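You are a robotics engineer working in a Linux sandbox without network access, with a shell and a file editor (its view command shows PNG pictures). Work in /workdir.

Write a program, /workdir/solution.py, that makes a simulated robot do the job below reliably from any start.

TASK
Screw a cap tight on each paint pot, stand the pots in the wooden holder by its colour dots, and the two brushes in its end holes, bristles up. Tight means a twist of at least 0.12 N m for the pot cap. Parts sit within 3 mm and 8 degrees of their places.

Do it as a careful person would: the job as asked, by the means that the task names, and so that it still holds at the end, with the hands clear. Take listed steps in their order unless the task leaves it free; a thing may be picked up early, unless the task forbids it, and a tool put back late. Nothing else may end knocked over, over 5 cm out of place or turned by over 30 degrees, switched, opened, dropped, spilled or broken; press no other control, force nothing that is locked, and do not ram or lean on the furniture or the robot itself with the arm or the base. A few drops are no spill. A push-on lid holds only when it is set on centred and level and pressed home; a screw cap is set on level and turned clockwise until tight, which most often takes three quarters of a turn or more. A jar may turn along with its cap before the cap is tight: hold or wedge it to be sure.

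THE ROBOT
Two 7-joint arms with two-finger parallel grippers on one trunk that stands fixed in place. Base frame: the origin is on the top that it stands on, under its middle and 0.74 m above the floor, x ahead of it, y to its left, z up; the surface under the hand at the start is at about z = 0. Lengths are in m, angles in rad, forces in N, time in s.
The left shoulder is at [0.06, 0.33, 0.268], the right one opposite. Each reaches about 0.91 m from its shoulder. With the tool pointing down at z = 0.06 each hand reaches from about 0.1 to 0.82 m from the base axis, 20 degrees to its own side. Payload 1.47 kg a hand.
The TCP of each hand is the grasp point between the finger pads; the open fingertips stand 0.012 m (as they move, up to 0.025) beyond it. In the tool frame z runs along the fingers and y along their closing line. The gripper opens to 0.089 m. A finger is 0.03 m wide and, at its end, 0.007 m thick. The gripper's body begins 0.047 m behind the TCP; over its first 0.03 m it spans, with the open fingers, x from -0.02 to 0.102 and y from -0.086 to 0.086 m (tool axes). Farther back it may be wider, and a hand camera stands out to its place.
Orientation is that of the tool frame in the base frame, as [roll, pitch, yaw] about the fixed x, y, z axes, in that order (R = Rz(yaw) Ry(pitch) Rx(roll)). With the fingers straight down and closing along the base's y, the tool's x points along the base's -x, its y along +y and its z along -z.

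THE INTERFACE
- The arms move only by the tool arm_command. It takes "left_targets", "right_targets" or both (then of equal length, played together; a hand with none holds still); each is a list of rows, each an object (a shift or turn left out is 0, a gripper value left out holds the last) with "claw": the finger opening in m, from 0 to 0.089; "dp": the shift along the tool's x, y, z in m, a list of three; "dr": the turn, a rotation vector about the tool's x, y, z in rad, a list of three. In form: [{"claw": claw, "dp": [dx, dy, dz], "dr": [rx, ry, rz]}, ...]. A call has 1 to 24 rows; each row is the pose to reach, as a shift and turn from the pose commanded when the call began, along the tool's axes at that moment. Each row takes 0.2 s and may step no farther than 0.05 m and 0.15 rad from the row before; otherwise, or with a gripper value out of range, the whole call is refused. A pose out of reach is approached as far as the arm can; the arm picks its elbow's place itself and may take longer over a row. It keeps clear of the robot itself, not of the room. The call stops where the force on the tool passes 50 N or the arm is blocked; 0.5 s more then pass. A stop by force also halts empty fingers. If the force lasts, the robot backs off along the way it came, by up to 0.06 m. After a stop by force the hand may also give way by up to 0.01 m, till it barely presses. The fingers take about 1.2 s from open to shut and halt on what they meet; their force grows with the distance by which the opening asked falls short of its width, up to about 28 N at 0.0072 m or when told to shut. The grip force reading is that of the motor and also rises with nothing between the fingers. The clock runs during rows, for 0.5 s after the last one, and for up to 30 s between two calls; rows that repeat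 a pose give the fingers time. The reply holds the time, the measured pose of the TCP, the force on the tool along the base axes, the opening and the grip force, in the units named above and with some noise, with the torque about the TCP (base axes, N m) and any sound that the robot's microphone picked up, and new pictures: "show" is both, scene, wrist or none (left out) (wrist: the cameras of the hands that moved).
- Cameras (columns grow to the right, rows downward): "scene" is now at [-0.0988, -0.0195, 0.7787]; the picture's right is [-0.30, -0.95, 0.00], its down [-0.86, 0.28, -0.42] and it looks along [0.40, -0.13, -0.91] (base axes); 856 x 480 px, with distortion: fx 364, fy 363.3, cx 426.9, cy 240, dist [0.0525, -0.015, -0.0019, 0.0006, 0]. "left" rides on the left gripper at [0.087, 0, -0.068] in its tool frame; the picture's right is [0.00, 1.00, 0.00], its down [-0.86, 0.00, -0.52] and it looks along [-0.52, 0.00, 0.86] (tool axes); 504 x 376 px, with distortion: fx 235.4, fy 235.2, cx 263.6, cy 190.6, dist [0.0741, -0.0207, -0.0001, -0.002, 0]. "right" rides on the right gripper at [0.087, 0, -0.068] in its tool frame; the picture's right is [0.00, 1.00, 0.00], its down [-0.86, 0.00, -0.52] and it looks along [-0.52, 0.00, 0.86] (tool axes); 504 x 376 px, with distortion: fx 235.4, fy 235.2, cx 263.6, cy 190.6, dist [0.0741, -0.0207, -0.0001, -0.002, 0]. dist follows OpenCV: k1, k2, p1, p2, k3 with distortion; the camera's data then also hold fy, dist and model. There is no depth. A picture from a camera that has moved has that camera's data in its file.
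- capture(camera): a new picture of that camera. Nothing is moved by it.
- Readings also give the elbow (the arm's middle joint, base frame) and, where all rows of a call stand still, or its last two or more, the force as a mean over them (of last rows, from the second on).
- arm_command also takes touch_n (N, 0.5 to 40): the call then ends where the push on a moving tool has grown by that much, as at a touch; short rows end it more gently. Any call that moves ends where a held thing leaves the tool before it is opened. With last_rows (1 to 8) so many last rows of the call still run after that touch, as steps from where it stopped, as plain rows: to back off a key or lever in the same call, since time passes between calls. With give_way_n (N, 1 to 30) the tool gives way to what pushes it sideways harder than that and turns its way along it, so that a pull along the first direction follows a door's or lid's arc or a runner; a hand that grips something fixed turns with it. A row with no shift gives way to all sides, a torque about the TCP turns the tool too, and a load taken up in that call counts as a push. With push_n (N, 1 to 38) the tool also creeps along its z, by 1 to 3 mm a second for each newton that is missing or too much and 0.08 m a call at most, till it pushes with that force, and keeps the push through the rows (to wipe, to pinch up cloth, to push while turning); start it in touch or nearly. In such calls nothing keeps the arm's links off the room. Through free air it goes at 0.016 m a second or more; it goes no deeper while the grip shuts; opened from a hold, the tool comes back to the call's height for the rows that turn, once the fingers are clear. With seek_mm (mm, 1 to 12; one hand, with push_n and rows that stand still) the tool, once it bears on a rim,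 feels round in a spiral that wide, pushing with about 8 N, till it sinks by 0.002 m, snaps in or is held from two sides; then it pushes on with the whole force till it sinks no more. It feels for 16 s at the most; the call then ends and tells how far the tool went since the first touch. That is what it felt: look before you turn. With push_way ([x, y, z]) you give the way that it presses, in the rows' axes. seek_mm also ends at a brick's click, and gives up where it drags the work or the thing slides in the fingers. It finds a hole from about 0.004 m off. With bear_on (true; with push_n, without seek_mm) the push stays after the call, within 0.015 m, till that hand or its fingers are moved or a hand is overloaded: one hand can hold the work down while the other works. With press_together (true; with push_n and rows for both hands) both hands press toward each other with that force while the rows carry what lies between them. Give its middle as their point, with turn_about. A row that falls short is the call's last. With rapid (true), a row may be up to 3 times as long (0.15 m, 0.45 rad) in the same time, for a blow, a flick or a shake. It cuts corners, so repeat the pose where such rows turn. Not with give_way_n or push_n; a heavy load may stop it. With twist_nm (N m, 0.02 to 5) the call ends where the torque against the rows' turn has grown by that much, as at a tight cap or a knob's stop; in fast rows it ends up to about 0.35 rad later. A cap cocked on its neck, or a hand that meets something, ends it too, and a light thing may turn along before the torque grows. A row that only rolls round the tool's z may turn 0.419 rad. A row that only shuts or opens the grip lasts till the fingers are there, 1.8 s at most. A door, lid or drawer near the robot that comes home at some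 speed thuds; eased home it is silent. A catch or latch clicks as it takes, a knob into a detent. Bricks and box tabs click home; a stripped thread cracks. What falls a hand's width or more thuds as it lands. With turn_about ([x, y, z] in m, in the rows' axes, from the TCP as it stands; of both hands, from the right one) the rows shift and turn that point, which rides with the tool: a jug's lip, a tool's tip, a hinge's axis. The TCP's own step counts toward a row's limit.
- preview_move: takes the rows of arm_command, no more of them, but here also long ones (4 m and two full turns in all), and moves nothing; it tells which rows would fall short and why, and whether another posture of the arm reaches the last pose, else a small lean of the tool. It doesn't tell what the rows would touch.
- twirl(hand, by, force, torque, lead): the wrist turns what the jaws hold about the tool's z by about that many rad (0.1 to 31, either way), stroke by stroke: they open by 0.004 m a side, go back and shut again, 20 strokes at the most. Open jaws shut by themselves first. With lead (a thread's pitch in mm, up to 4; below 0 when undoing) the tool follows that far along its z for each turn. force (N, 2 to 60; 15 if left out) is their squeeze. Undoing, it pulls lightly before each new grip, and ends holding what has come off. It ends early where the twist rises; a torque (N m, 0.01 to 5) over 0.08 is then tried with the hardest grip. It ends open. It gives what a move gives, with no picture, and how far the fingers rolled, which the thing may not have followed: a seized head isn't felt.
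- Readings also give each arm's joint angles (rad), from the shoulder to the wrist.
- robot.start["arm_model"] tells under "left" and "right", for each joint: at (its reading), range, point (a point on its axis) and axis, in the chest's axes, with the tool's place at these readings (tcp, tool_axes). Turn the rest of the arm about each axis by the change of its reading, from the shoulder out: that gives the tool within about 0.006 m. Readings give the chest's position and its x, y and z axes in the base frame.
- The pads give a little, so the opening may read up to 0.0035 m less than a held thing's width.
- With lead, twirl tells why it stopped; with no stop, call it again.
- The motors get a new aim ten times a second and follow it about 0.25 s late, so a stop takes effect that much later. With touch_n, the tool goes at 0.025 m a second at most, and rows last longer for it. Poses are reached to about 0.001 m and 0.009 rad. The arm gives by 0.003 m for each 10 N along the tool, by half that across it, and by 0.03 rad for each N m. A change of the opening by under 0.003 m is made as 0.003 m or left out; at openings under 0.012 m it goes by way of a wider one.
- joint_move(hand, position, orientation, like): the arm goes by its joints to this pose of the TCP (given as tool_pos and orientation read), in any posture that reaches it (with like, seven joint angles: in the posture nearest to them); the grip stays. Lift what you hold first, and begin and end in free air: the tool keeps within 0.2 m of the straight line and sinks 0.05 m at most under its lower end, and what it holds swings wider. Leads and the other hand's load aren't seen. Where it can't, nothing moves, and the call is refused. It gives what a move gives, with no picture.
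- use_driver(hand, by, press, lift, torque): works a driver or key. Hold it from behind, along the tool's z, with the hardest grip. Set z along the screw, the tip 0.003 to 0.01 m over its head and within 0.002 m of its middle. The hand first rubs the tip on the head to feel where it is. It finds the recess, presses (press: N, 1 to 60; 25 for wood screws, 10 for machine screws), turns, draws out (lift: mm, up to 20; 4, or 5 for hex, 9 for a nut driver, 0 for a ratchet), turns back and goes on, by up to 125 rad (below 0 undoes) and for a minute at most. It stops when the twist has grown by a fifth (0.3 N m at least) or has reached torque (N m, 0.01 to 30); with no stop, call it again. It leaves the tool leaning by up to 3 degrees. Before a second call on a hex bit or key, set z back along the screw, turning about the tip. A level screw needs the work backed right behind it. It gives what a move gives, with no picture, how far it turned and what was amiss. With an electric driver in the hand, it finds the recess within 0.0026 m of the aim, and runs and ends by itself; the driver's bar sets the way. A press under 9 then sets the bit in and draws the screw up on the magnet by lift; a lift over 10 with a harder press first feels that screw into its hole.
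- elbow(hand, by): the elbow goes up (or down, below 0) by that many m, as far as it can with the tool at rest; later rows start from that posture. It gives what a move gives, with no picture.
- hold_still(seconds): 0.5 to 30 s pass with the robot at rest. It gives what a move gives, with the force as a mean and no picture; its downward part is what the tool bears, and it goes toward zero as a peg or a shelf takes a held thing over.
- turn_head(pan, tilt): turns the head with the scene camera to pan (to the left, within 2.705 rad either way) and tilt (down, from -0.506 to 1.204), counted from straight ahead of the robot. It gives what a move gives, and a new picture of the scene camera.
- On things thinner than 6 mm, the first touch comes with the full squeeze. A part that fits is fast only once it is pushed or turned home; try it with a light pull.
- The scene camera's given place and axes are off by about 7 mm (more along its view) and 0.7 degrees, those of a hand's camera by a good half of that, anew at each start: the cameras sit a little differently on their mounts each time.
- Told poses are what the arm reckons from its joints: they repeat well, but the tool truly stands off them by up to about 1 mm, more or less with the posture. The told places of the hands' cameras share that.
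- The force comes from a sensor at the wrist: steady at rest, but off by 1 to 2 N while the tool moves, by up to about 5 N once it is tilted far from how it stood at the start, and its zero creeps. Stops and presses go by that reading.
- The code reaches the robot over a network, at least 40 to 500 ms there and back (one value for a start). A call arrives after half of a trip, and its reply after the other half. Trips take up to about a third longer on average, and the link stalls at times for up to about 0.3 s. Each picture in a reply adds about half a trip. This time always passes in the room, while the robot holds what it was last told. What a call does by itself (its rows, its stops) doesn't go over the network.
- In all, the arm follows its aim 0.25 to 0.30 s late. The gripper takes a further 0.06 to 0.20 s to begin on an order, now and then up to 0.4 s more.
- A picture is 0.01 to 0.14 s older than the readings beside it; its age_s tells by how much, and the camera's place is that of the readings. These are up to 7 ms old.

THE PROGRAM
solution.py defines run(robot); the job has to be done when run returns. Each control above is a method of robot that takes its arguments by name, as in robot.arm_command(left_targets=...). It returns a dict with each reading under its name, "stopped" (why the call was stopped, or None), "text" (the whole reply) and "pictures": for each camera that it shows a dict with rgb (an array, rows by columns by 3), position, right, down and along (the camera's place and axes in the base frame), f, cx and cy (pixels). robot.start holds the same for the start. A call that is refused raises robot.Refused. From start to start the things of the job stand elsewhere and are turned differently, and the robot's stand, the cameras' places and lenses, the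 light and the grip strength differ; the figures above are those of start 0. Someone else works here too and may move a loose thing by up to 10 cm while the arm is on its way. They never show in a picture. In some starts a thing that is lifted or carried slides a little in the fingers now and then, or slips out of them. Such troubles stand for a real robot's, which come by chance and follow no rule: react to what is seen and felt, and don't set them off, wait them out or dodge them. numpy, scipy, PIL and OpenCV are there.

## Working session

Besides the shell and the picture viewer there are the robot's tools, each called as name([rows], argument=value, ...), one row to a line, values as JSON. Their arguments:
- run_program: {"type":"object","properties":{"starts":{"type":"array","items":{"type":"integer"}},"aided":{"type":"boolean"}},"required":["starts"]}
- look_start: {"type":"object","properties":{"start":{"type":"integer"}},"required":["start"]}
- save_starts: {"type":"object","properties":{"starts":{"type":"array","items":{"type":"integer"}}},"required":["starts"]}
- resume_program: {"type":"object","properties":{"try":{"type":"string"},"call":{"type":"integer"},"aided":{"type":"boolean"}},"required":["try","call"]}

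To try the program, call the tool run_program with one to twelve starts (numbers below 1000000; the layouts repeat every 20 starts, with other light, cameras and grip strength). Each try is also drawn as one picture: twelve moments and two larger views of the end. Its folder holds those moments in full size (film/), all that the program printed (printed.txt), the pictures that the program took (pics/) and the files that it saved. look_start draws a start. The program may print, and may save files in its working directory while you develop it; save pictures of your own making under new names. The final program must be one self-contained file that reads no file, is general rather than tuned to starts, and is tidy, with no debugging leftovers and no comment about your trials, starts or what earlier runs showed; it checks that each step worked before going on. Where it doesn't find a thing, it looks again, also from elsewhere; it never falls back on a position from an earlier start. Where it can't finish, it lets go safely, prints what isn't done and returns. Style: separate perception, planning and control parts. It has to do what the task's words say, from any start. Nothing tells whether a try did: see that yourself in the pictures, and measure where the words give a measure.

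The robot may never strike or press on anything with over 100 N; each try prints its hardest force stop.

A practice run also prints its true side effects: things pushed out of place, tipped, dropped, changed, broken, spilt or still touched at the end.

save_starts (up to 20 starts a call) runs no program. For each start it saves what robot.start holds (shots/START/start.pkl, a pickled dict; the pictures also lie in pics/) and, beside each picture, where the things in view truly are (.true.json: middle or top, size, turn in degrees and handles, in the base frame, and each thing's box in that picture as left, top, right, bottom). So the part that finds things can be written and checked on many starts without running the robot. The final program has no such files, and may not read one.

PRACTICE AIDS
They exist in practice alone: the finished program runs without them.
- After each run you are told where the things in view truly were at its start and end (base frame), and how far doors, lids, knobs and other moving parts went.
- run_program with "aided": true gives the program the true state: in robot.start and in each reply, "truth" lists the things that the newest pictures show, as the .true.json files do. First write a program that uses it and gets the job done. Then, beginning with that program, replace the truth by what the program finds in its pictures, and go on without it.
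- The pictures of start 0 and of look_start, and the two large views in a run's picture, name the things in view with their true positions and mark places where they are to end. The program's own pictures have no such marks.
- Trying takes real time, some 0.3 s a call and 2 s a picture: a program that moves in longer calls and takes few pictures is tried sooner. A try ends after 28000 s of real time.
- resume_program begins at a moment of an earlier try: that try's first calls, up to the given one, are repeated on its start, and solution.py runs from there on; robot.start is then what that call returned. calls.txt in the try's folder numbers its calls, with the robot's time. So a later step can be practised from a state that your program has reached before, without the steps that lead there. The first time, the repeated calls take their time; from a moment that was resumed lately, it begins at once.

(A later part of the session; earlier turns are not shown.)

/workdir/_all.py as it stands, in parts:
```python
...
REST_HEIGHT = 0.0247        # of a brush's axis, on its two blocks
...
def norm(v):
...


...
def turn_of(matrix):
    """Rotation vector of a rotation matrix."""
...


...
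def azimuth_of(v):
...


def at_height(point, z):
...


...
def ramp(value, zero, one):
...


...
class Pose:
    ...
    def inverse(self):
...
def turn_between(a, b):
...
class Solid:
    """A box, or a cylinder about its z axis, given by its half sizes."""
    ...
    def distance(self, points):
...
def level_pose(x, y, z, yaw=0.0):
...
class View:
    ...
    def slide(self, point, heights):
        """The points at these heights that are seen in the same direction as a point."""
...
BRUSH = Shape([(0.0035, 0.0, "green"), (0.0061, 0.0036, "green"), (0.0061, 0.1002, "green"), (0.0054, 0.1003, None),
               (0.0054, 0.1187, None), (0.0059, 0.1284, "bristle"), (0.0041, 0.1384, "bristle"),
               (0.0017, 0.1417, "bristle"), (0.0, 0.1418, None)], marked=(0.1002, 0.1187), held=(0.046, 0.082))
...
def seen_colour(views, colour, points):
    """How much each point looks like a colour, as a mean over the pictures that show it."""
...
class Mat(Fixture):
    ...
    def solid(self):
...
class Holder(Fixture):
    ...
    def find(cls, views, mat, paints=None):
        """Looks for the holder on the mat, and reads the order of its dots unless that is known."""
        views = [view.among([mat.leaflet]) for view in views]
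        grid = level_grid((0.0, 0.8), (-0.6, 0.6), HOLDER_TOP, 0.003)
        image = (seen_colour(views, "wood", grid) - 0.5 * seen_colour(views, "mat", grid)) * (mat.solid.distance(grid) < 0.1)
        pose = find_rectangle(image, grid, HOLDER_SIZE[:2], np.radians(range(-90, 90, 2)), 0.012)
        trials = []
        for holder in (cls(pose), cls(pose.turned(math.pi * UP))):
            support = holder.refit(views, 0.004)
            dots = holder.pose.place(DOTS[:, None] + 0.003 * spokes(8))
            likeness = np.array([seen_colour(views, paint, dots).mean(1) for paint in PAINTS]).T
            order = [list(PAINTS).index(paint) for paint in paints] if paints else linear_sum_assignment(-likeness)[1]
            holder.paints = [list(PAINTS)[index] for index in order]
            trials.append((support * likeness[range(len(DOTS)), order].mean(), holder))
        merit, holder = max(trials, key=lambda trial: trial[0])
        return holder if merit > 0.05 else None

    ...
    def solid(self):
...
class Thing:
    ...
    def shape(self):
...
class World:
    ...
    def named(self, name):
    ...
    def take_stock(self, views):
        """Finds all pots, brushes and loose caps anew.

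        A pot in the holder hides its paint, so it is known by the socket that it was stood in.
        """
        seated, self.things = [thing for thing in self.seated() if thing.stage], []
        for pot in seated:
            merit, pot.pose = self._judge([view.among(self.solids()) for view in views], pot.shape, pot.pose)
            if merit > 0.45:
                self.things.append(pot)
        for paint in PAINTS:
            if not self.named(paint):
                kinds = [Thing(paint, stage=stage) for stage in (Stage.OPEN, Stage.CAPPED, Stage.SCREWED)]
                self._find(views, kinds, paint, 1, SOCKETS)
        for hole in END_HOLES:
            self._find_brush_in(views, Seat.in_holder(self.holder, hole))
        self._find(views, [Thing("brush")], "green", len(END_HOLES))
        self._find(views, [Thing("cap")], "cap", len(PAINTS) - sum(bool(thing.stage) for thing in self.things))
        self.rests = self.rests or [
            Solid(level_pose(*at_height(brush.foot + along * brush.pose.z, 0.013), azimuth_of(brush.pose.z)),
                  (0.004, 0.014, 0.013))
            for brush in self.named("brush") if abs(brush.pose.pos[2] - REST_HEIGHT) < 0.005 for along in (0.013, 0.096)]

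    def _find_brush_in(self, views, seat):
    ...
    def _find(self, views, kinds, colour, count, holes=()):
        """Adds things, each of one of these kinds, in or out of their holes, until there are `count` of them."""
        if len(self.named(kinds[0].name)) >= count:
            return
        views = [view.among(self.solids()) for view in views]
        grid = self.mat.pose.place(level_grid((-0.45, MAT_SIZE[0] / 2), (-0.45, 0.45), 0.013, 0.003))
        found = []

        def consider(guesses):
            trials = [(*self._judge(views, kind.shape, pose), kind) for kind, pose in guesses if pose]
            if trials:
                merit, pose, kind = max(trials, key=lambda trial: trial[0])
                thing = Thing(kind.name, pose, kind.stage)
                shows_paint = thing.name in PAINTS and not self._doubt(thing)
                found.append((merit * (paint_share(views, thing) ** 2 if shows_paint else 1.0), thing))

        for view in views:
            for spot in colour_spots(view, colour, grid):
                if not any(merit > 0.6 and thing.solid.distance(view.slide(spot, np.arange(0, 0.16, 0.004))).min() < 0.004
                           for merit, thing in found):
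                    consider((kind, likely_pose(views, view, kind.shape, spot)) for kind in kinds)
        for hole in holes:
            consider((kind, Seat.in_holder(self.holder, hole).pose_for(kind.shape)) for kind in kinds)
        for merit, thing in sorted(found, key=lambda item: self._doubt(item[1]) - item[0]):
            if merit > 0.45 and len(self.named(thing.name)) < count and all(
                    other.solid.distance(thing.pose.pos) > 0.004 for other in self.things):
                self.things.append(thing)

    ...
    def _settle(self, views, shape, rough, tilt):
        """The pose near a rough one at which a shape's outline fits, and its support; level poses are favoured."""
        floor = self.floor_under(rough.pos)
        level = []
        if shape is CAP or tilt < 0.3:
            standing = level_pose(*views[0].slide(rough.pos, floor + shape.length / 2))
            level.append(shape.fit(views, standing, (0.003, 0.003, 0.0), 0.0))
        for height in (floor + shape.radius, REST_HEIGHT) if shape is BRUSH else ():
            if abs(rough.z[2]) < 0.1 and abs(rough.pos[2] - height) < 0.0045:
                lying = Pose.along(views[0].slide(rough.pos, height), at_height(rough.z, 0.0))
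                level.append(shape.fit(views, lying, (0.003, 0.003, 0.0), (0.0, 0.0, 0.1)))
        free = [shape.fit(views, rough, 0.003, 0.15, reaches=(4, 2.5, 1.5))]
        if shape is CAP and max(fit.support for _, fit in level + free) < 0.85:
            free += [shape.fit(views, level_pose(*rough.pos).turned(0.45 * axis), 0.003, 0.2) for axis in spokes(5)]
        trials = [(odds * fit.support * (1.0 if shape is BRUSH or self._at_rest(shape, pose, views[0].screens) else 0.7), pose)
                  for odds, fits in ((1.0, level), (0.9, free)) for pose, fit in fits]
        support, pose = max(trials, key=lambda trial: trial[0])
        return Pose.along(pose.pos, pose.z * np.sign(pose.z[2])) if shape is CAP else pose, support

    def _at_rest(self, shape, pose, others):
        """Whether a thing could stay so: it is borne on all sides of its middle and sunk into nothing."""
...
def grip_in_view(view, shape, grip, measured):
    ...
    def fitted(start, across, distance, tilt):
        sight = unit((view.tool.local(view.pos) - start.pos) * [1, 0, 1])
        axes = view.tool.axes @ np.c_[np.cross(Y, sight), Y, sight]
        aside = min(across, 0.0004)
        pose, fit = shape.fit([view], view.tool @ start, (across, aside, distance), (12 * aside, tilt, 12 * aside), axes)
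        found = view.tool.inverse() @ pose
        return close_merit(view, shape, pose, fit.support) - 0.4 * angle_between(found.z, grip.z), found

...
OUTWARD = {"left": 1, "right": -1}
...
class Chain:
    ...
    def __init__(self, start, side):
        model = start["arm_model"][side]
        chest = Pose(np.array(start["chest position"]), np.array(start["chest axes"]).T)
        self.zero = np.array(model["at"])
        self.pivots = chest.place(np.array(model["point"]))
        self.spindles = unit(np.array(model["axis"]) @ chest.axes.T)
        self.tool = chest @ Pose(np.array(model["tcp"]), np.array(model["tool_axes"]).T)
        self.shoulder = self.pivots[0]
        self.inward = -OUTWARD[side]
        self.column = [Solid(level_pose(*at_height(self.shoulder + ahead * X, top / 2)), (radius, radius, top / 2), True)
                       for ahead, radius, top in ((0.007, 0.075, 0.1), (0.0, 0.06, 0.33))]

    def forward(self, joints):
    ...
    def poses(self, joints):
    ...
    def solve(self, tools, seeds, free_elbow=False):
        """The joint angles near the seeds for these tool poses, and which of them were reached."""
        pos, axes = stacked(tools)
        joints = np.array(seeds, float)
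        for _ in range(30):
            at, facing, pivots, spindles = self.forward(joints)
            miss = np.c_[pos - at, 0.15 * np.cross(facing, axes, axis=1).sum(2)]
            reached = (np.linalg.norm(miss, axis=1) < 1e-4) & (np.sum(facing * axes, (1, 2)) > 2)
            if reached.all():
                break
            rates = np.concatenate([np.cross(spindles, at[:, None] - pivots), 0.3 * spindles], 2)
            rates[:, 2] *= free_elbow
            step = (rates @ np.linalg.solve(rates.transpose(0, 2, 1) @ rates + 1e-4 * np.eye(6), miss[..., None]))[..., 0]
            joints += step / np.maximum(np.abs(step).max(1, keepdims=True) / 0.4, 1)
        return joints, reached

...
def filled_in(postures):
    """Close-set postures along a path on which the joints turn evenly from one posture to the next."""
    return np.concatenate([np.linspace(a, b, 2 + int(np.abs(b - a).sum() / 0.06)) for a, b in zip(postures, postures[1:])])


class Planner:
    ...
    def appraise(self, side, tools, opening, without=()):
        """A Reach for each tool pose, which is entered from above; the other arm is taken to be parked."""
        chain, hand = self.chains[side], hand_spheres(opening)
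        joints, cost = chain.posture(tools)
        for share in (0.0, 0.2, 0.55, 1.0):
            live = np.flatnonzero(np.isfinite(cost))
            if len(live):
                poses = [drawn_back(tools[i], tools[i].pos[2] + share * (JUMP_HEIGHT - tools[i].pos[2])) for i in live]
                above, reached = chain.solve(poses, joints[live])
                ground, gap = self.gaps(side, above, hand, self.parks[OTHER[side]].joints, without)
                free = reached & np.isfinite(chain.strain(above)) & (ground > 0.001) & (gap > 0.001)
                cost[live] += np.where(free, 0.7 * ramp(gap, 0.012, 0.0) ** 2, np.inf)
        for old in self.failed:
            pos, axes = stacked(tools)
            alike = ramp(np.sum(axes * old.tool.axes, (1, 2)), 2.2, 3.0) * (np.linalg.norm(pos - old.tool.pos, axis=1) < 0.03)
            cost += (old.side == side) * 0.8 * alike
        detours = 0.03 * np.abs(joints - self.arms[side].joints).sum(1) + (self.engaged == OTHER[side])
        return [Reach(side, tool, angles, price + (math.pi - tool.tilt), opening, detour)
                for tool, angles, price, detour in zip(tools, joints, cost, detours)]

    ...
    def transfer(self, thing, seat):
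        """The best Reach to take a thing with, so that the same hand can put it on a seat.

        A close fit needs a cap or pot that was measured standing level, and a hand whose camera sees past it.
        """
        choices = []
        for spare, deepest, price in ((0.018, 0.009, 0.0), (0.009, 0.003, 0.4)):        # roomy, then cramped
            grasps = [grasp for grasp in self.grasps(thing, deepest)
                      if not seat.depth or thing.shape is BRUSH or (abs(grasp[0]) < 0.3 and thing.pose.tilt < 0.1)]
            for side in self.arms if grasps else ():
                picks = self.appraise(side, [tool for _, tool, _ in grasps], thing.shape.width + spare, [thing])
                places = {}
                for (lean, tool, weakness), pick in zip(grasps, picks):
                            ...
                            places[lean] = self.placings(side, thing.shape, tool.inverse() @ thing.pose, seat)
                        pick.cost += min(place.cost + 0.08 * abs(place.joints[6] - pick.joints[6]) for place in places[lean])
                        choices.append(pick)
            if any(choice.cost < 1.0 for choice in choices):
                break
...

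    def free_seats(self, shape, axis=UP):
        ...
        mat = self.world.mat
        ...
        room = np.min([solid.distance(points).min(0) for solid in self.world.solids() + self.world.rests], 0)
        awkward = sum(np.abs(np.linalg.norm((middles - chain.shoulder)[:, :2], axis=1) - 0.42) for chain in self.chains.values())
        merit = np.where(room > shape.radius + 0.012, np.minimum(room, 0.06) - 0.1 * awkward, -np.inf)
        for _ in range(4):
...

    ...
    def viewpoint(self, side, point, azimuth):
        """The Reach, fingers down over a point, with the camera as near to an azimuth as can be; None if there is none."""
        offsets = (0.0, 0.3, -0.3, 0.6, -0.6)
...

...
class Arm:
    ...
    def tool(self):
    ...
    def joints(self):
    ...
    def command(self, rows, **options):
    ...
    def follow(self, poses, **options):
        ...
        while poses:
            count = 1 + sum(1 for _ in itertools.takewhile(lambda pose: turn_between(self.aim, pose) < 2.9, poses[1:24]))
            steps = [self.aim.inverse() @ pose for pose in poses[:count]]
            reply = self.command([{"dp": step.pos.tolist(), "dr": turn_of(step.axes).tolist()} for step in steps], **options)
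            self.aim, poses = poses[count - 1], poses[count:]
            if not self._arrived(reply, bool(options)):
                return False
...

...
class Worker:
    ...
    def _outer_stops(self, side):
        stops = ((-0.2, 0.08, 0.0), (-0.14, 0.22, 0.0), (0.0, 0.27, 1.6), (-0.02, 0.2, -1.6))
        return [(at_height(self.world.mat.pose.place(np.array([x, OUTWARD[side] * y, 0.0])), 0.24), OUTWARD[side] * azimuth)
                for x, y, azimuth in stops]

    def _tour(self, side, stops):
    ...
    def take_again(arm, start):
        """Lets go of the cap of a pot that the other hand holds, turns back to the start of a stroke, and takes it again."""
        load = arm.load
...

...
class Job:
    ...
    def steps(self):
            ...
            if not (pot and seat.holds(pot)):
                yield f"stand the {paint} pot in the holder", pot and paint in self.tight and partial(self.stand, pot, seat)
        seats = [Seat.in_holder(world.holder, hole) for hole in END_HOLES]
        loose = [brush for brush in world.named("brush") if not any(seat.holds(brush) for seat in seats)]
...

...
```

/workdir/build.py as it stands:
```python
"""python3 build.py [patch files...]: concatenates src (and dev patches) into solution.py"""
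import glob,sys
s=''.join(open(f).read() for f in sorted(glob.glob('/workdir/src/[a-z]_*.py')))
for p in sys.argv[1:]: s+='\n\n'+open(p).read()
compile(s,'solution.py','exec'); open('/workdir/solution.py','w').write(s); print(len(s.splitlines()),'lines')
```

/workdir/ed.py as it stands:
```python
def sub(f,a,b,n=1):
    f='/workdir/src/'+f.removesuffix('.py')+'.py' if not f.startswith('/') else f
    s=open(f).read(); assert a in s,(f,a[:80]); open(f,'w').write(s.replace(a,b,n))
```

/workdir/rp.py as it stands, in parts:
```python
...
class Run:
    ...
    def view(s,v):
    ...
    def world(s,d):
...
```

```bash
cd /workdir && cat > tidy1.py <<'EOF'
from ed import sub
sub('d_holder','''        image = (seen_colour(views, "wood", grid) - 0.5 * seen_colour(views, "mat", grid)) * (mat.solid.distance(grid) < 0.1)
''','''        image = seen_colour(views, "wood", grid) - 0.5 * seen_colour(views, "mat", grid)
        image *= mat.solid.distance(grid) < 0.1
''')
sub('e_world','''        self.rests = self.rests or [
            Solid(level_pose(*at_height(brush.foot + along * brush.pose.z, 0.013), azimuth_of(brush.pose.z)),
                  (0.004, 0.014, 0.013))
            for brush in self.named("brush") if abs(brush.pose.pos[2] - REST_HEIGHT) < 0.005 for along in (0.013, 0.096)]
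''','''        resting = [brush for brush in self.named("brush") if abs(brush.pose.pos[2] - REST_HEIGHT) < 0.005]
        self.rests = self.rests or [
            Solid(level_pose(*at_height(brush.foot + along * brush.pose.z, 0.013), azimuth_of(brush.pose.z)),
                  (0.004, 0.014, 0.013)) for brush in resting for along in (0.013, 0.096)]
''')
sub('e_world','''                if not any(merit > 0.6 and thing.solid.distance(view.slide(spot, np.arange(0, 0.16, 0.004))).min() < 0.004
                           for merit, thing in found):
''','''                sight = view.slide(spot, np.arange(0, 0.16, 0.004))
                if not any(merit > 0.6 and thing.solid.distance(sight).min() < 0.004 for merit, thing in found):
''')
sub('e_world','''        trials = [(odds * fit.support * (1.0 if shape is BRUSH or self._at_rest(shape, pose, views[0].screens) else 0.7), pose)
                  for odds, fits in ((1.0, level), (0.9, free)) for pose, fit in fits]
''','''        trials = []
        for odds, fits in ((1.0, level), (0.9, free)):
            for pose, fit in fits:
                rests = shape is BRUSH or self._at_rest(shape, pose, views[0].screens)
                trials.append((odds * fit.support * (1.0 if rests else 0.7), pose))
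''')
sub('e_world','''        pose, fit = shape.fit([view], view.tool @ start, (across, aside, distance), (12 * aside, tilt, 12 * aside), axes)
''','''        shifts, tilts = (across, aside, distance), (12 * aside, tilt, 12 * aside)
        pose, fit = shape.fit([view], view.tool @ start, shifts, tilts, axes)
''')
sub('f_chain','''        self.column = [Solid(level_pose(*at_height(self.shoulder + ahead * X, top / 2)), (radius, radius, top / 2), True)
                       for ahead, radius, top in ((0.007, 0.075, 0.1), (0.0, 0.06, 0.33))]
''','''        self.column = [Solid(level_pose(*at_height(self.shoulder + ahead * X, half[2])), half, cylinder=True)
                       for ahead, half in ((0.007, (0.075, 0.075, 0.05)), (0.0, (0.06, 0.06, 0.165)))]
''')
sub('f_chain','''            step = (rates @ np.linalg.solve(rates.transpose(0, 2, 1) @ rates + 1e-4 * np.eye(6), miss[..., None]))[..., 0]
''','''            damped = rates.transpose(0, 2, 1) @ rates + 1e-4 * np.eye(6)
            step = (rates @ np.linalg.solve(damped, miss[..., None]))[..., 0]
''')
sub('g_plan','''    return np.concatenate([np.linspace(a, b, 2 + int(np.abs(b - a).sum() / 0.06)) for a, b in zip(postures, postures[1:])])
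''','''    legs = zip(postures, postures[1:])
    return np.concatenate([np.linspace(a, b, 2 + int(np.abs(b - a).sum() / 0.06)) for a, b in legs])
''')
sub('g_plan','''            alike = ramp(np.sum(axes * old.tool.axes, (1, 2)), 2.2, 3.0) * (np.linalg.norm(pos - old.tool.pos, axis=1) < 0.03)
            cost += (old.side == side) * 0.8 * alike
''','''            near = (old.side == side) * (np.linalg.norm(pos - old.tool.pos, axis=1) < 0.03)
            cost += 0.8 * near * ramp(np.sum(axes * old.tool.axes, (1, 2)), 2.2, 3.0)
''')
sub('g_plan','''                        pick.cost += min(place.cost + 0.08 * abs(place.joints[6] - pick.joints[6]) for place in places[lean])
''','''                        pick.cost += min(place.cost + 0.08 * abs(place.joints[6] - pick.joints[6])
                                         for place in places[lean])
''')
sub('g_plan','''        awkward = sum(np.abs(np.linalg.norm((middles - chain.shoulder)[:, :2], axis=1) - 0.42) for chain in self.chains.values())
''','''        awkward = sum(np.abs(np.hypot(*(middles - chain.shoulder).T[:2]) - 0.42) for chain in self.chains.values())
''')
sub('g_plan','''"""The Reach, fingers down over a point, with the camera as near to an azimuth as can be; None if there is none."""''','''"""The Reach, fingers down over a point, with the camera near an azimuth; None if there is none."""''')
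sub('h_arm','''            count = 1 + sum(1 for _ in itertools.takewhile(lambda pose: turn_between(self.aim, pose) < 2.9, poses[1:24]))
            steps = [self.aim.inverse() @ pose for pose in poses[:count]]
            reply = self.command([{"dp": step.pos.tolist(), "dr": turn_of(step.axes).tolist()} for step in steps], **options)
            self.aim, poses = poses[count - 1], poses[count:]
''','''            batch = [poses[0], *itertools.takewhile(lambda pose: turn_between(self.aim, pose) < 2.9, poses[1:24])]
            steps = [self.aim.inverse() @ pose for pose in batch]
            rows = [{"dp": step.pos.tolist(), "dr": turn_of(step.axes).tolist()} for step in steps]
            reply = self.command(rows, **options)
            self.aim, poses = batch[-1], poses[len(batch):]
''')
sub('i_work','''        return [(at_height(self.world.mat.pose.place(np.array([x, OUTWARD[side] * y, 0.0])), 0.24), OUTWARD[side] * azimuth)
                for x, y, azimuth in stops]
''','''        return [(at_height(self.world.mat.pose.place(x * X + OUTWARD[side] * y * Y), 0.24), OUTWARD[side] * azimuth)
                for x, y, azimuth in stops]
''')
sub('i_work','''"""Lets go of the cap of a pot that the other hand holds, turns back to the start of a stroke, and takes it again."""''','''"""Lets go of the cap while the other hand holds the pot, turns back, and takes the cap again."""''')
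sub('j_job','''                yield f"stand the {paint} pot in the holder", pot and paint in self.tight and partial(self.stand, pot, seat)
''','''                ready = pot and paint in self.tight
                yield f"stand the {paint} pot in the holder", ready and partial(self.stand, pot, seat)
''')
EOF
python3 tidy1.py && python3 build.py && python3 lint.py
```

```text
2073 lines
undefined []
unused []
attrs? []
long []
```

run_program(starts=[203,204,210,215])

```text
start 203: the program ran to its end; ended at 1161 s after 684 calls; force stops 0; side effects: none; picture: runs/027_start203/film.png
truly, at the start (base frame, m): paint pot middle [0.409, -0.059, 0.031], turned -90.0 degrees; paint pot middle [0.41, 0.162, 0.031], turned 25.0 degrees; paint pot middle [0.382, -0.19, 0.031], turned 17.0 degrees; paint pot middle [0.409, 0.009, 0.031], turned -80.0 degrees; paint pot middle [0.409, -0.127, 0.031], turned -103.0 degrees; paint pot middle [0.414, 0.092, 0.031], turned -101.0 degrees; chubby brush middle [0.308, 0.21, 0.025], turned -90.0 degrees; chubby brush middle [0.308, -0.26, 0.025], turned -90.0 degrees; pot cap middle [0.137, 0.168, 0.012], turned -175.0 degrees; pot cap middle [0.133, 0.019, 0.011], turned -33.0 degrees; pot cap middle [0.204, 0.009, 0.016], turned 170.0 degrees; pot cap middle [0.23, -0.051, 0.016], turned -138.0 degrees; pot cap middle [0.167, -0.079, 0.016], turned -115.0 degrees; pot cap middle [0.206, -0.195, 0.016], turned -70.0 degrees; paints leaflet middle [0.571, -0.025, 0.142], turned -90.0 degrees; paints project board middle [0.412, -0.025, 0.013], turned -90.0 degrees
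truly, at the end (base frame, m): paint pot middle [0.314, 0.077, 0.037], turned -29.0 degrees; paint pot middle [0.314, 0.036, 0.037], turned 43.0 degrees; paint pot middle [0.313, -0.006, 0.037], turned 107.0 degrees; paint pot middle [0.313, -0.049, 0.037], turned -20.0 degrees; paint pot middle [0.313, -0.091, 0.037], turned -26.0 degrees; paint pot middle [0.314, -0.133, 0.037], turned -86.0 degrees; chubby brush middle [0.314, 0.12, 0.086], turned 165.0 degrees; chubby brush middle [0.313, -0.175, 0.086], turned 30.0 degrees; pot cap middle [0.314, 0.036, 0.055], turned -34.0 degrees; pot cap middle [0.314, -0.133, 0.055], turned 119.0 degrees; pot cap middle [0.313, -0.049, 0.055], turned 20.0 degrees; pot cap middle [0.314, 0.077, 0.055], turned 88.0 degrees; pot cap middle [0.313, -0.091, 0.055], turned 171.0 degrees; pot cap middle [0.313, -0.006, 0.055], turned -144.0 degrees; blue tape gun middle [0.263, 0.677, 0.029], turned 5.0 degrees
cap the yellow pot
tighten the yellow pot
cap the orange pot
tighten the orange pot
cap the red pot
tighten the red pot
cap the pink pot
tighten the pink pot
cap the blue pot
setback while trying to cap the blue pot: the left fingers shut to 0.0000 m, not on what was meant
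cap the blue pot
tighten the blue pot
cap the brown pot
tighten the brown pot
stand the yellow pot in the holder
stand the orange pot in the holder
stand the red pot in the holder
stand the pink pot in the holder
stand the blue pot in the holder
stand the brown pot in the holder
stand a brush in the first end hole
stand a brush in the second end hole
all done

start 204: the program ran to its end; ended at 1139 s after 728 calls; force stops 0; side effects: none; picture: runs/027_start204/film.png
truly, at the start (base frame, m): paint pot middle [0.438, -0.055, 0.031], turned -177.0 degrees; paint pot middle [0.448, 0.143, 0.031], turned 170.0 degrees; paint pot middle [0.478, -0.242, 0.031], turned 81.0 degrees; paint pot middle [0.431, 0.011, 0.031], turned -45.0 degrees; paint pot middle [0.433, -0.129, 0.031], turned 10.0 degrees; paint pot middle [0.422, 0.091, 0.031], turned 99.0 degrees; chubby brush middle [0.358, 0.21, 0.025], turned -90.0 degrees; chubby brush middle [0.358, -0.26, 0.025], turned -90.0 degrees; pot cap middle [0.193, 0.189, 0.014], turned 149.0 degrees; pot cap middle [0.233, 0.079, 0.016], turned -116.0 degrees; pot cap middle [0.254, 0.009, 0.016], turned 170.0 degrees; pot cap middle [0.188, -0.053, 0.013], turned -140.0 degrees; pot cap middle [0.191, -0.161, 0.013], turned 33.0 degrees; pot cap middle [0.231, -0.223, 0.016], turned -24.0 degrees; paints leaflet middle [0.621, -0.025, 0.142], turned -90.0 degrees; paint holder middle [0.357, -0.025, 0.021], turned -90.0 degrees
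truly, at the end (base frame, m): paint pot middle [0.363, 0.082, 0.037], turned -145.0 degrees; paint pot middle [0.364, 0.04, 0.037], turned 158.0 degrees; paint pot middle [0.364, -0.001, 0.037], turned 112.0 degrees; paint pot middle [0.363, -0.043, 0.037], turned -13.0 degrees; paint pot middle [0.364, -0.085, 0.037], turned 72.0 degrees; paint pot middle [0.364, -0.128, 0.037], turned -124.0 degrees; chubby brush middle [0.362, 0.125, 0.086], turned -180.0 degrees; chubby brush middle [0.364, -0.171, 0.086], turned 30.0 degrees; pot cap middle [0.364, 0.04, 0.055], turned 80.0 degrees; pot cap middle [0.364, -0.128, 0.055], turned -175.0 degrees; pot cap middle [0.363, -0.043, 0.055], turned -8.0 degrees; pot cap middle [0.363, 0.082, 0.055], turned 116.0 degrees; pot cap middle [0.364, -0.085, 0.055], turned -42.0 degrees; pot cap middle [0.364, -0.001, 0.055], turned -143.0 degrees; blue tape gun middle [0.313, 0.677, 0.029], turned 5.0 degrees
cap the yellow pot
tighten the yellow pot
cap the orange pot
tighten the orange pot
cap the red pot
tighten the red pot
cap the pink pot
tighten the pink pot
cap the blue pot
tighten the blue pot
cap the brown pot
tighten the brown pot
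stand the yellow pot in the holder
stand the orange pot in the holder
stand the red pot in the holder
stand the pink pot in the holder
stand the blue pot in the holder
stand the brown pot in the holder
setback while trying to stand the brown pot in the holder: the brown pot is not where it was
stand the brown pot in the holder
stand a brush in the first end hole
stand a brush in the second end hole
all done

start 210: the program ran to its end; ended at 1498 s after 747 calls; force stops 0; side effects: none; picture: runs/027_start210/film.png
truly, at the start (base frame, m): paint pot middle [0.459, -0.059, 0.031], turned -90.0 degrees; paint pot middle [0.48, 0.133, 0.031], turned 63.0 degrees; paint pot middle [0.487, -0.224, 0.031], turned 98.0 degrees; paint pot middle [0.427, 0.007, 0.031], turned 57.0 degrees; paint pot middle [0.459, -0.127, 0.031], turned -103.0 degrees; paint pot middle [0.459, 0.078, 0.031], turned -74.0 degrees; chubby brush middle [0.358, 0.21, 0.025], turned -90.0 degrees; chubby brush middle [0.358, -0.26, 0.025], turned -90.0 degrees; pot cap middle [0.285, 0.142, 0.016], turned 46.0 degrees; pot cap middle [0.264, 0.077, 0.016], turned 130.0 degrees; pot cap middle [0.192, 0.052, 0.014], turned 161.0 degrees; pot cap middle [0.192, -0.056, 0.014], turned 8.0 degrees; pot cap middle [0.188, -0.168, 0.013], turned 173.0 degrees; pot cap middle [0.243, -0.201, 0.016], turned -5.0 degrees; paints leaflet middle [0.621, -0.025, 0.142], turned -90.0 degrees; paint holder middle [0.357, -0.025, 0.021], turned -90.0 degrees
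truly, at the end (base frame, m): paint pot middle [0.364, 0.079, 0.037], turned -45.0 degrees; paint pot middle [0.362, -0.13, 0.037], turned 48.0 degrees; paint pot middle [0.363, -0.003, 0.037], turned 59.0 degrees; paint pot middle [0.362, -0.045, 0.037], turned 103.0 degrees; paint pot middle [0.362, -0.087, 0.037], turned 1.0 degrees; paint pot middle [0.436, 0.098, 0.031], turned -76.0 degrees; chubby brush middle [0.364, 0.123, 0.086], turned -180.0 degrees; chubby brush middle [0.361, -0.172, 0.086], turned 30.0 degrees; pot cap middle [0.362, -0.13, 0.055], turned -134.0 degrees; pot cap middle [0.264, 0.076, 0.016], turned 145.0 degrees; pot cap middle [0.362, -0.045, 0.055], turned 150.0 degrees; pot cap middle [0.364, 0.079, 0.055], turned -66.0 degrees; pot cap middle [0.362, -0.087, 0.055], turned 127.0 degrees; pot cap middle [0.363, -0.003, 0.055], turned 151.0 degrees; blue tape gun middle [0.313, 0.677, 0.029], turned 5.0 degrees
cap the yellow pot
tighten the yellow pot
cap the orange pot
tighten the orange pot
cap the red pot
tighten the red pot
cap the pink pot
tighten the pink pot
cap the blue pot
tighten the blue pot
cap the brown pot
setback while trying to cap the brown pot: the brown pot is not where it was
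tighten the brown pot
stand the yellow pot in the holder
stand the red pot in the holder
stand the pink pot in the holder
stand the blue pot in the holder
stand the brown pot in the holder
setback while trying to stand the brown pot in the holder: the fingers met something on the way to the brown pot
stand the brown pot in the holder
stand a brush in the first end hole
stand a brush in the second end hole
not done: cap the orange pot; tighten the orange pot; stand the orange pot in the holder

start 215: the program ran to its end; ended at 1864 s after 1115 calls; force stops 0; side effects: none; picture: runs/027_start215/film.png
truly, at the start (base frame, m): paint pot middle [0.459, -0.059, 0.031], turned -90.0 degrees; paint pot middle [0.47, 0.147, 0.031], turned -141.0 degrees; paint pot middle [0.488, -0.197, 0.031], turned -164.0 degrees; paint pot middle [0.459, 0.009, 0.031], turned -80.0 degrees; paint pot middle [0.486, -0.133, 0.031], turned 122.0 degrees; paint pot middle [0.459, 0.078, 0.031], turned -74.0 degrees; chubby brush middle [0.358, 0.21, 0.025], turned -90.0 degrees; chubby brush middle [0.358, -0.26, 0.025], turned -90.0 degrees; pot cap middle [0.227, 0.179, 0.016], turned 131.0 degrees; pot cap middle [0.193, 0.097, 0.014], turned 89.0 degrees; pot cap middle [0.286, 0.046, 0.016], turned -51.0 degrees; pot cap middle [0.231, -0.044, 0.016], turned -177.0 degrees; pot cap middle [0.188, -0.105, 0.013], turned -59.0 degrees; pot cap middle [0.219, -0.234, 0.016], turned 76.0 degrees; paints leaflet middle [0.621, -0.025, 0.142], turned -90.0 degrees; paint holder middle [0.357, -0.025, 0.021], turned -90.0 degrees
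truly, at the end (base frame, m): paint pot middle [0.365, 0.083, 0.037], turned -43.0 degrees; paint pot middle [0.363, 0.041, 0.037], turned -95.0 degrees; paint pot middle [0.365, -0.001, 0.037], turned -95.0 degrees; paint pot middle [0.363, -0.043, 0.037], turned 160.0 degrees; paint pot middle [0.505, -0.133, 0.031], turned 122.0 degrees; paint pot middle [0.364, -0.127, 0.037], turned -58.0 degrees; chubby brush middle [0.363, 0.126, 0.086], turned 180.0 degrees; chubby brush middle [0.364, -0.17, 0.086], turned 30.0 degrees; pot cap middle [0.363, 0.041, 0.055], turned -64.0 degrees; pot cap middle [0.364, -0.127, 0.055], turned -108.0 degrees; pot cap middle [0.363, -0.043, 0.055], turned -21.0 degrees; pot cap middle [0.365, 0.083, 0.055], turned 20.0 degrees; pot cap middle [0.365, -0.001, 0.055], turned 55.0 degrees; pot cap middle [0.269, -0.031, 0.016], turned -14.0 degrees; blue tape gun middle [0.313, 0.677, 0.029], turned 5.0 degrees
cap the yellow pot
tighten the yellow pot
cap the orange pot
tighten the orange pot
cap the red pot
setback while trying to cap the red pot: the red pot is not where it was
cap the red pot
setback while trying to cap the red pot: the cap does not go home
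cap the red pot
setback while trying to cap the red pot: there is no way to set down the cap
cap the red pot
tighten the red pot
cap the pink pot
tighten the pink pot
cap the blue pot
setback while trying to cap the blue pot: the cap does not go home
cap the blue pot
setback while trying to cap the blue pot: the cap does not go home
cap the blue pot
setback while trying to cap the blue pot: the cap does not go home
cap the blue pot
setback while trying to cap the blue pot: the cap does not go home
cap the blue pot
setback while trying to cap the blue pot: the cap does not go home
cap the blue pot
setback while trying to cap the blue pot: the cap does not go home
cap the brown pot
tighten the brown pot
stand the yellow pot in the holder
stand the orange pot in the holder
stand the red pot in the holder
stand the pink pot in the holder
stand the brown pot in the holder
stand a brush in the first end hole
stand a brush in the second end hole
not done: cap the blue pot; tighten the blue pot; stand the blue pot in the holder
```

```bash
cd /workdir && ls runs/027_start210 runs/027_start215 && ls runs/027_start210/pics | wc -l && cat mont.py && cut -c1-160 runs/027_start210/calls.txt | sed -n '1,5p;395,440p'
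```

```text
runs/027_start210:
calls.txt
film
film.png
pics
printed.txt
solution.py

runs/027_start215:
calls.txt
film
film.png
pics
printed.txt
solution.py
322
import sys,cv2,numpy as np,os
def mont(files,out,cols=3,scale=1.0,crop=None):
    ims=[]
    for f in files:
        im=cv2.imread(f) if isinstance(f,str) else f
        if crop: im=im[crop[1]:crop[3],crop[0]:crop[2]]
        im=cv2.resize(im,None,fx=scale,fy=scale,interpolation=cv2.INTER_CUBIC if scale>1 else cv2.INTER_AREA)
        if isinstance(f,str): cv2.putText(im,os.path.basename(f)[:-4],(3,14),0,0.5,(0,255,255),1)
        ims.append(im)
    h=max(i.shape[0] for i in ims);w=max(i.shape[1] for i in ims)
    ims=[cv2.copyMakeBorder(i,0,h-i.shape[0],0,w-i.shape[1],0) for i in ims]
    while len(ims)%cols: ims.append(np.zeros_like(ims[0]))
    cv2.imwrite(out,np.vstack([np.hstack(ims[i:i+cols]) for i in range(0,len(ims),cols)]))
if __name__=='__main__':
    mont(sys.argv[4:],sys.argv[1],int(sys.argv[2]),float(sys.argv[3]))
1 3.7 s joint_move
2 7.1 s joint_move
3 7.3 s capture
4 11.1 s joint_move
5 11.2 s capture
395 705.5 s capture
396 707.1 s arm_command
397 710.0 s arm_command
398 711.6 s arm_command
399 712.9 s arm_command
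400 713.1 s capture
401 715.5 s arm_command
402 715.6 s capture
403 717.4 s arm_command
404 717.6 s capture
405 719.7 s arm_command
406 721.0 s arm_command
407 722.4 s arm_command
408 723.9 s arm_command
409 725.4 s arm_command
410 725.6 s capture
411 727.0 s arm_command
412 728.8 s arm_command
413 730.1 s arm_command
414 735.3 s arm_command
415 736.4 s arm_command
416 737.3 s arm_command
417 738.9 s arm_command
418 740.2 s arm_command
419 741.6 s arm_command
420 746.0 s joint_move
421 747.2 s arm_command
422 747.4 s capture
423 748.8 s arm_command
424 750.6 s arm_command
425 752.0 s arm_command
426 757.1 s arm_command
427 758.2 s arm_command
428 759.2 s arm_command
429 760.9 s arm_command
430 762.2 s arm_command
431 763.6 s arm_command
432 768.0 s joint_move
433 769.1 s arm_command
434 769.3 s capture
435 770.9 s arm_command
436 772.7 s arm_command
437 774.0 s arm_command
438 779.2 s arm_command
439 780.3 s arm_command
440 781.3 s arm_command
```

View /workdir/runs/027_start210/film.png

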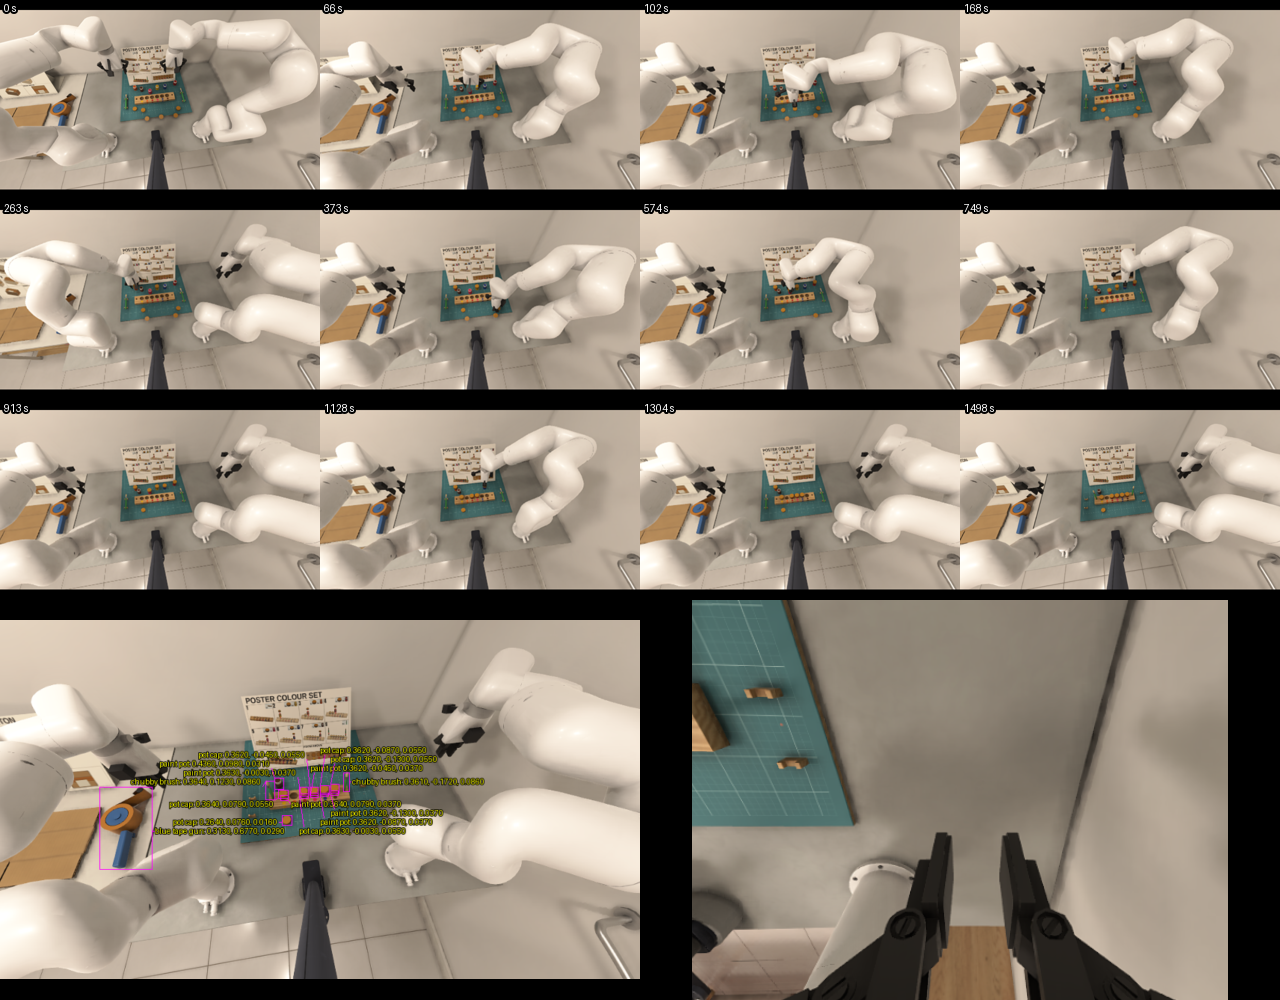

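```bash
cd /workdir && ls runs/027_start210/pics | grep png | tr '\n' ' '; echo; cat runs/027_start210/pics/003_*.json | head -c 900; echo; cat per.py rp.py t_st.py
```

```text
000_left.png 000_right.png 000_scene.png 004_scene.png 006_left.png 010_left.png 013_left.png 017_left.png 022_right.png 026_right.png 029_right.png 033_right.png 041_left.png 048_left.png 050_left.png 062_right.png 068_right.png 071_right.png 073_right.png 080_right.png 095_right.png 109_right.png 118_right.png 123_right.png 138_right.png 148_left.png 154_left.png 156_left.png 158_left.png 165_left.png 177_left.png 189_left.png 201_left.png 209_left.png 213_left.png 226_left.png 236_right.png 242_right.png 244_right.png 246_right.png 254_right.png 266_right.png 278_right.png 290_right.png 297_right.png 302_right.png 323_right.png 332_right.png 337_right.png 339_right.png 346_right.png 351_right.png 353_right.png 355_right.png 361_right.png 376_left.png 390_right.png 398_right.png 402_right.png 415_right.png 425_left.png 430_left.png 432_left.png 441_right.png 447_right.png 449_right.png 451_right.png 457_right.png 469_right.png 482_right.png 490_right.png 495_right.png 506_right.png 516_left.png 521_left.png 523_left.png 525_left.png 532_scene.png 534_left.png 536_left.png 538_left.png 540_left.png 543_right.png 545_right.png 547_right.png 549_right.png 553_left.png 555_left.png 557_left.png 559_left.png 562_right.png 565_right.png 567_right.png 569_right.png 574_left.png 582_left.png 586_left.png 595_left.png 601_left.png 606_left.png 608_left.png 610_left.png 619_right.png 624_right.png 626_right.png 628_right.png 634_right.png 639_right.png 641_right.png 643_right.png 650_right.png 655_right.png 657_right.png 659_right.png 668_left.png 674_scene.png 676_left.png 678_left.png 680_left.png 682_left.png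 685_right.png 687_right.png 689_right.png 691_right.png 694_left.png 696_left.png 698_left.png 701_left.png 704_right.png 706_right.png 708_right.png 710_right.png 715_left.png 720_left.png 722_left.png 724_left.png 732_left.png 737_left.png 741_left.png 743_left.png 752_right.png 757_right.png 761_right.png 763_right.png 769_scene.png 771_left.png 773_left.png 775_left.png 777_left.png 780_right.png 782_right.png 784_right.png 786_right.png 789_left.png 791_left.png 793_left.png 795_left.png 798_right.png 800_right.png 802_right.png 805_right.png 

"""dev helpers: load the source parts and pictures"""
import glob,json,pickle,re,time,os,sys
exec(compile(''.join(open(f).read() for f in sorted(glob.glob('/workdir/src/[a-z]_*.py'))),'/workdir/_all.py','exec'))
open('/workdir/_all.py','w').write(''.join(open(f).read() for f in sorted(glob.glob('/workdir/src/[a-z]_*.py'))))
import geo
from mont import mont
np.set_printoptions(precision=2,suppress=True,linewidth=200)
TRUTH=pickle.load(open('/workdir/truth20.pkl','rb'))
def tool_of(p):
    A=np.array([p['right'],p['down'],p['along']]); C=np.array([[0,1,0],[-0.8555,0,-0.5178],[-0.5178,0,0.8555]])
    R=A.T@C; return Pose(np.array(p['position'])-R@[0.087,0,-0.068],R)
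def load(stem,mount=np.zeros(6),w=0.0888):
    p=geo.load(stem); return View(p,mount,None if 'scene' in stem else tool_of(p),w)
def draw(view,items,S=3,box=None):
    im=cv2.resize(np.clip(view.rgb*1.25,0,255).astype(np.uint8)[...,::-1],None,fx=S,fy=S,interpolation=cv2.INTER_CUBIC); allp=[]
    for f,pose in items:
        o=f(pose.local(view.pos)); P=pose.place(o.points); px=view.project(P); sh=view.shows(P); allp.append(px)
        for q,h in zip(px,sh): cv2.circle(im,(int((q[0]+0.5)*S),int((q[1]+0.5)*S)),1 if S>2 else 0,(0,255,0) if h else (0,0,255),-1)
    if box:
        c=np.concatenate(allp); c=((c.min(0)+c.max(0))/2*S).astype(int); x=int(np.clip(c[0]-box//2,0,im.shape[1]-box)); y=int(np.clip(c[1]-box//2,0,im.shape[0]-box)); im=im[y:y+box,x:x+box]
    return im
"""replay helpers for runs with rec.pkl"""
from per import *
class Run:
    def __init__(s,name):
        s.dir='/workdir/runs/'+name; d=pickle.load(open(s.dir+'/rec.pkl','rb')); s.rec,s.calls=d['rec'],d['calls']
        s.files=sorted((f[:-4] for f in glob.glob(s.dir+'/pics/*.png') if not os.path.basename(f).startswith('000_')),key=lambda f:int(os.path.basename(f).split('_')[0]))
    def view(s,v):
        p=geo.load(s.files[v['pic']]); w=View(p,np.zeros(6),v['tool'] and Pose(*v['tool']),v['opening']); w.pos,w.axes=v['pos'],v['axes']; w._pic=v['pic']; return w
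    def world(s,d):
        w=World(); w.mat=Mat.__new__(Mat); w.mat.__dict__.update(pose=Pose(*d['mat'][0]),leaflet_foot=d['mat'][1])
        w.holder=Holder(Pose(*d['holder'][0]),d['holder'][1])
        w.things=[Thing(n,Pose(*p),None if st is None else Stage(st)) for n,p,st in d['things']]; w.rests=[Solid(Pose(*p),h) for p,h in d['rests']]; return w
    def at(s,pic,what): return [r for r in s.rec if r['what']==what and r.get('view',{}).get('pic')==pic][0]
def shape_of(k): return CAP if k=='cap' else BRUSH if k=='brush' else POTS[k[0],Stage(k[1])]
"""replays surveys: t_st.py run index... (negative from the end)"""
from rp import *
name=sys.argv[1]; R=Run(name); S=[r for r in R.rec if r['what']=='take_stock']; print(len(S),'surveys')
for k in sys.argv[2:]:
    r=S[int(k)]; r['world']['things']=[(n,p,4 if s==2 and name.startswith('017') else s) for n,p,s in r['world']['things']]
    w=R.world(r['world']); V=[R.view(v) for v in r['views']]; t0=time.process_time(); w.take_stock(V)
    print('survey',k,'%.1f s'%(time.process_time()-t0),len(w.things))
    for t in w.things:
        key={'cap':'cap','brush':'brush'}.get(t.name,'paint pot'); c=t.pose.pos+((0.02195-t.shape.length/2)*t.pose.z if t.stage is not None else 0)
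        T=[x for q in R.calls[max(0,r['n']-25):r['n']] for x in q[2].get('truth') or [] if key in x['name']]
        x=min(T,key=lambda x:norm(c-x['centre']))
        if t.name=='brush' or norm(c-x['centre'])>0.002: print('  ',t,t.stage,t.pose.pos*1e3,'t%.1f'%np.degrees(t.pose.tilt),'err',(c-x['centre'])*1e3,x['tilt'])
ims=[cv2.resize(draw(v,[(t.shape.outline,t.pose) for t in w.things if t.name=='brush' or os.environ.get('ALL')],S=2),(630,470),interpolation=cv2.INTER_AREA) for v in V][:9]
while len(ims)%3: ims.append(ims[0]*0)
cv2.imwrite('m.png',np.vstack([np.hstack(ims[i:i+3]) for i in range(0,len(ims),3)]))cat: 'runs/027_start210/pics/003_*.json': No such file or directory
```

```bash
cd /workdir && P=runs/027_start210/pics && python3 mont.py m.png 4 0.78 $P/{523_left,525_left,534_left,536_left,538_left,540_left,543_right,545_right,547_right,549_right,553_left,555_left,557_left,559_left,562_right,565_right}.png
```

```text
(no output)
```

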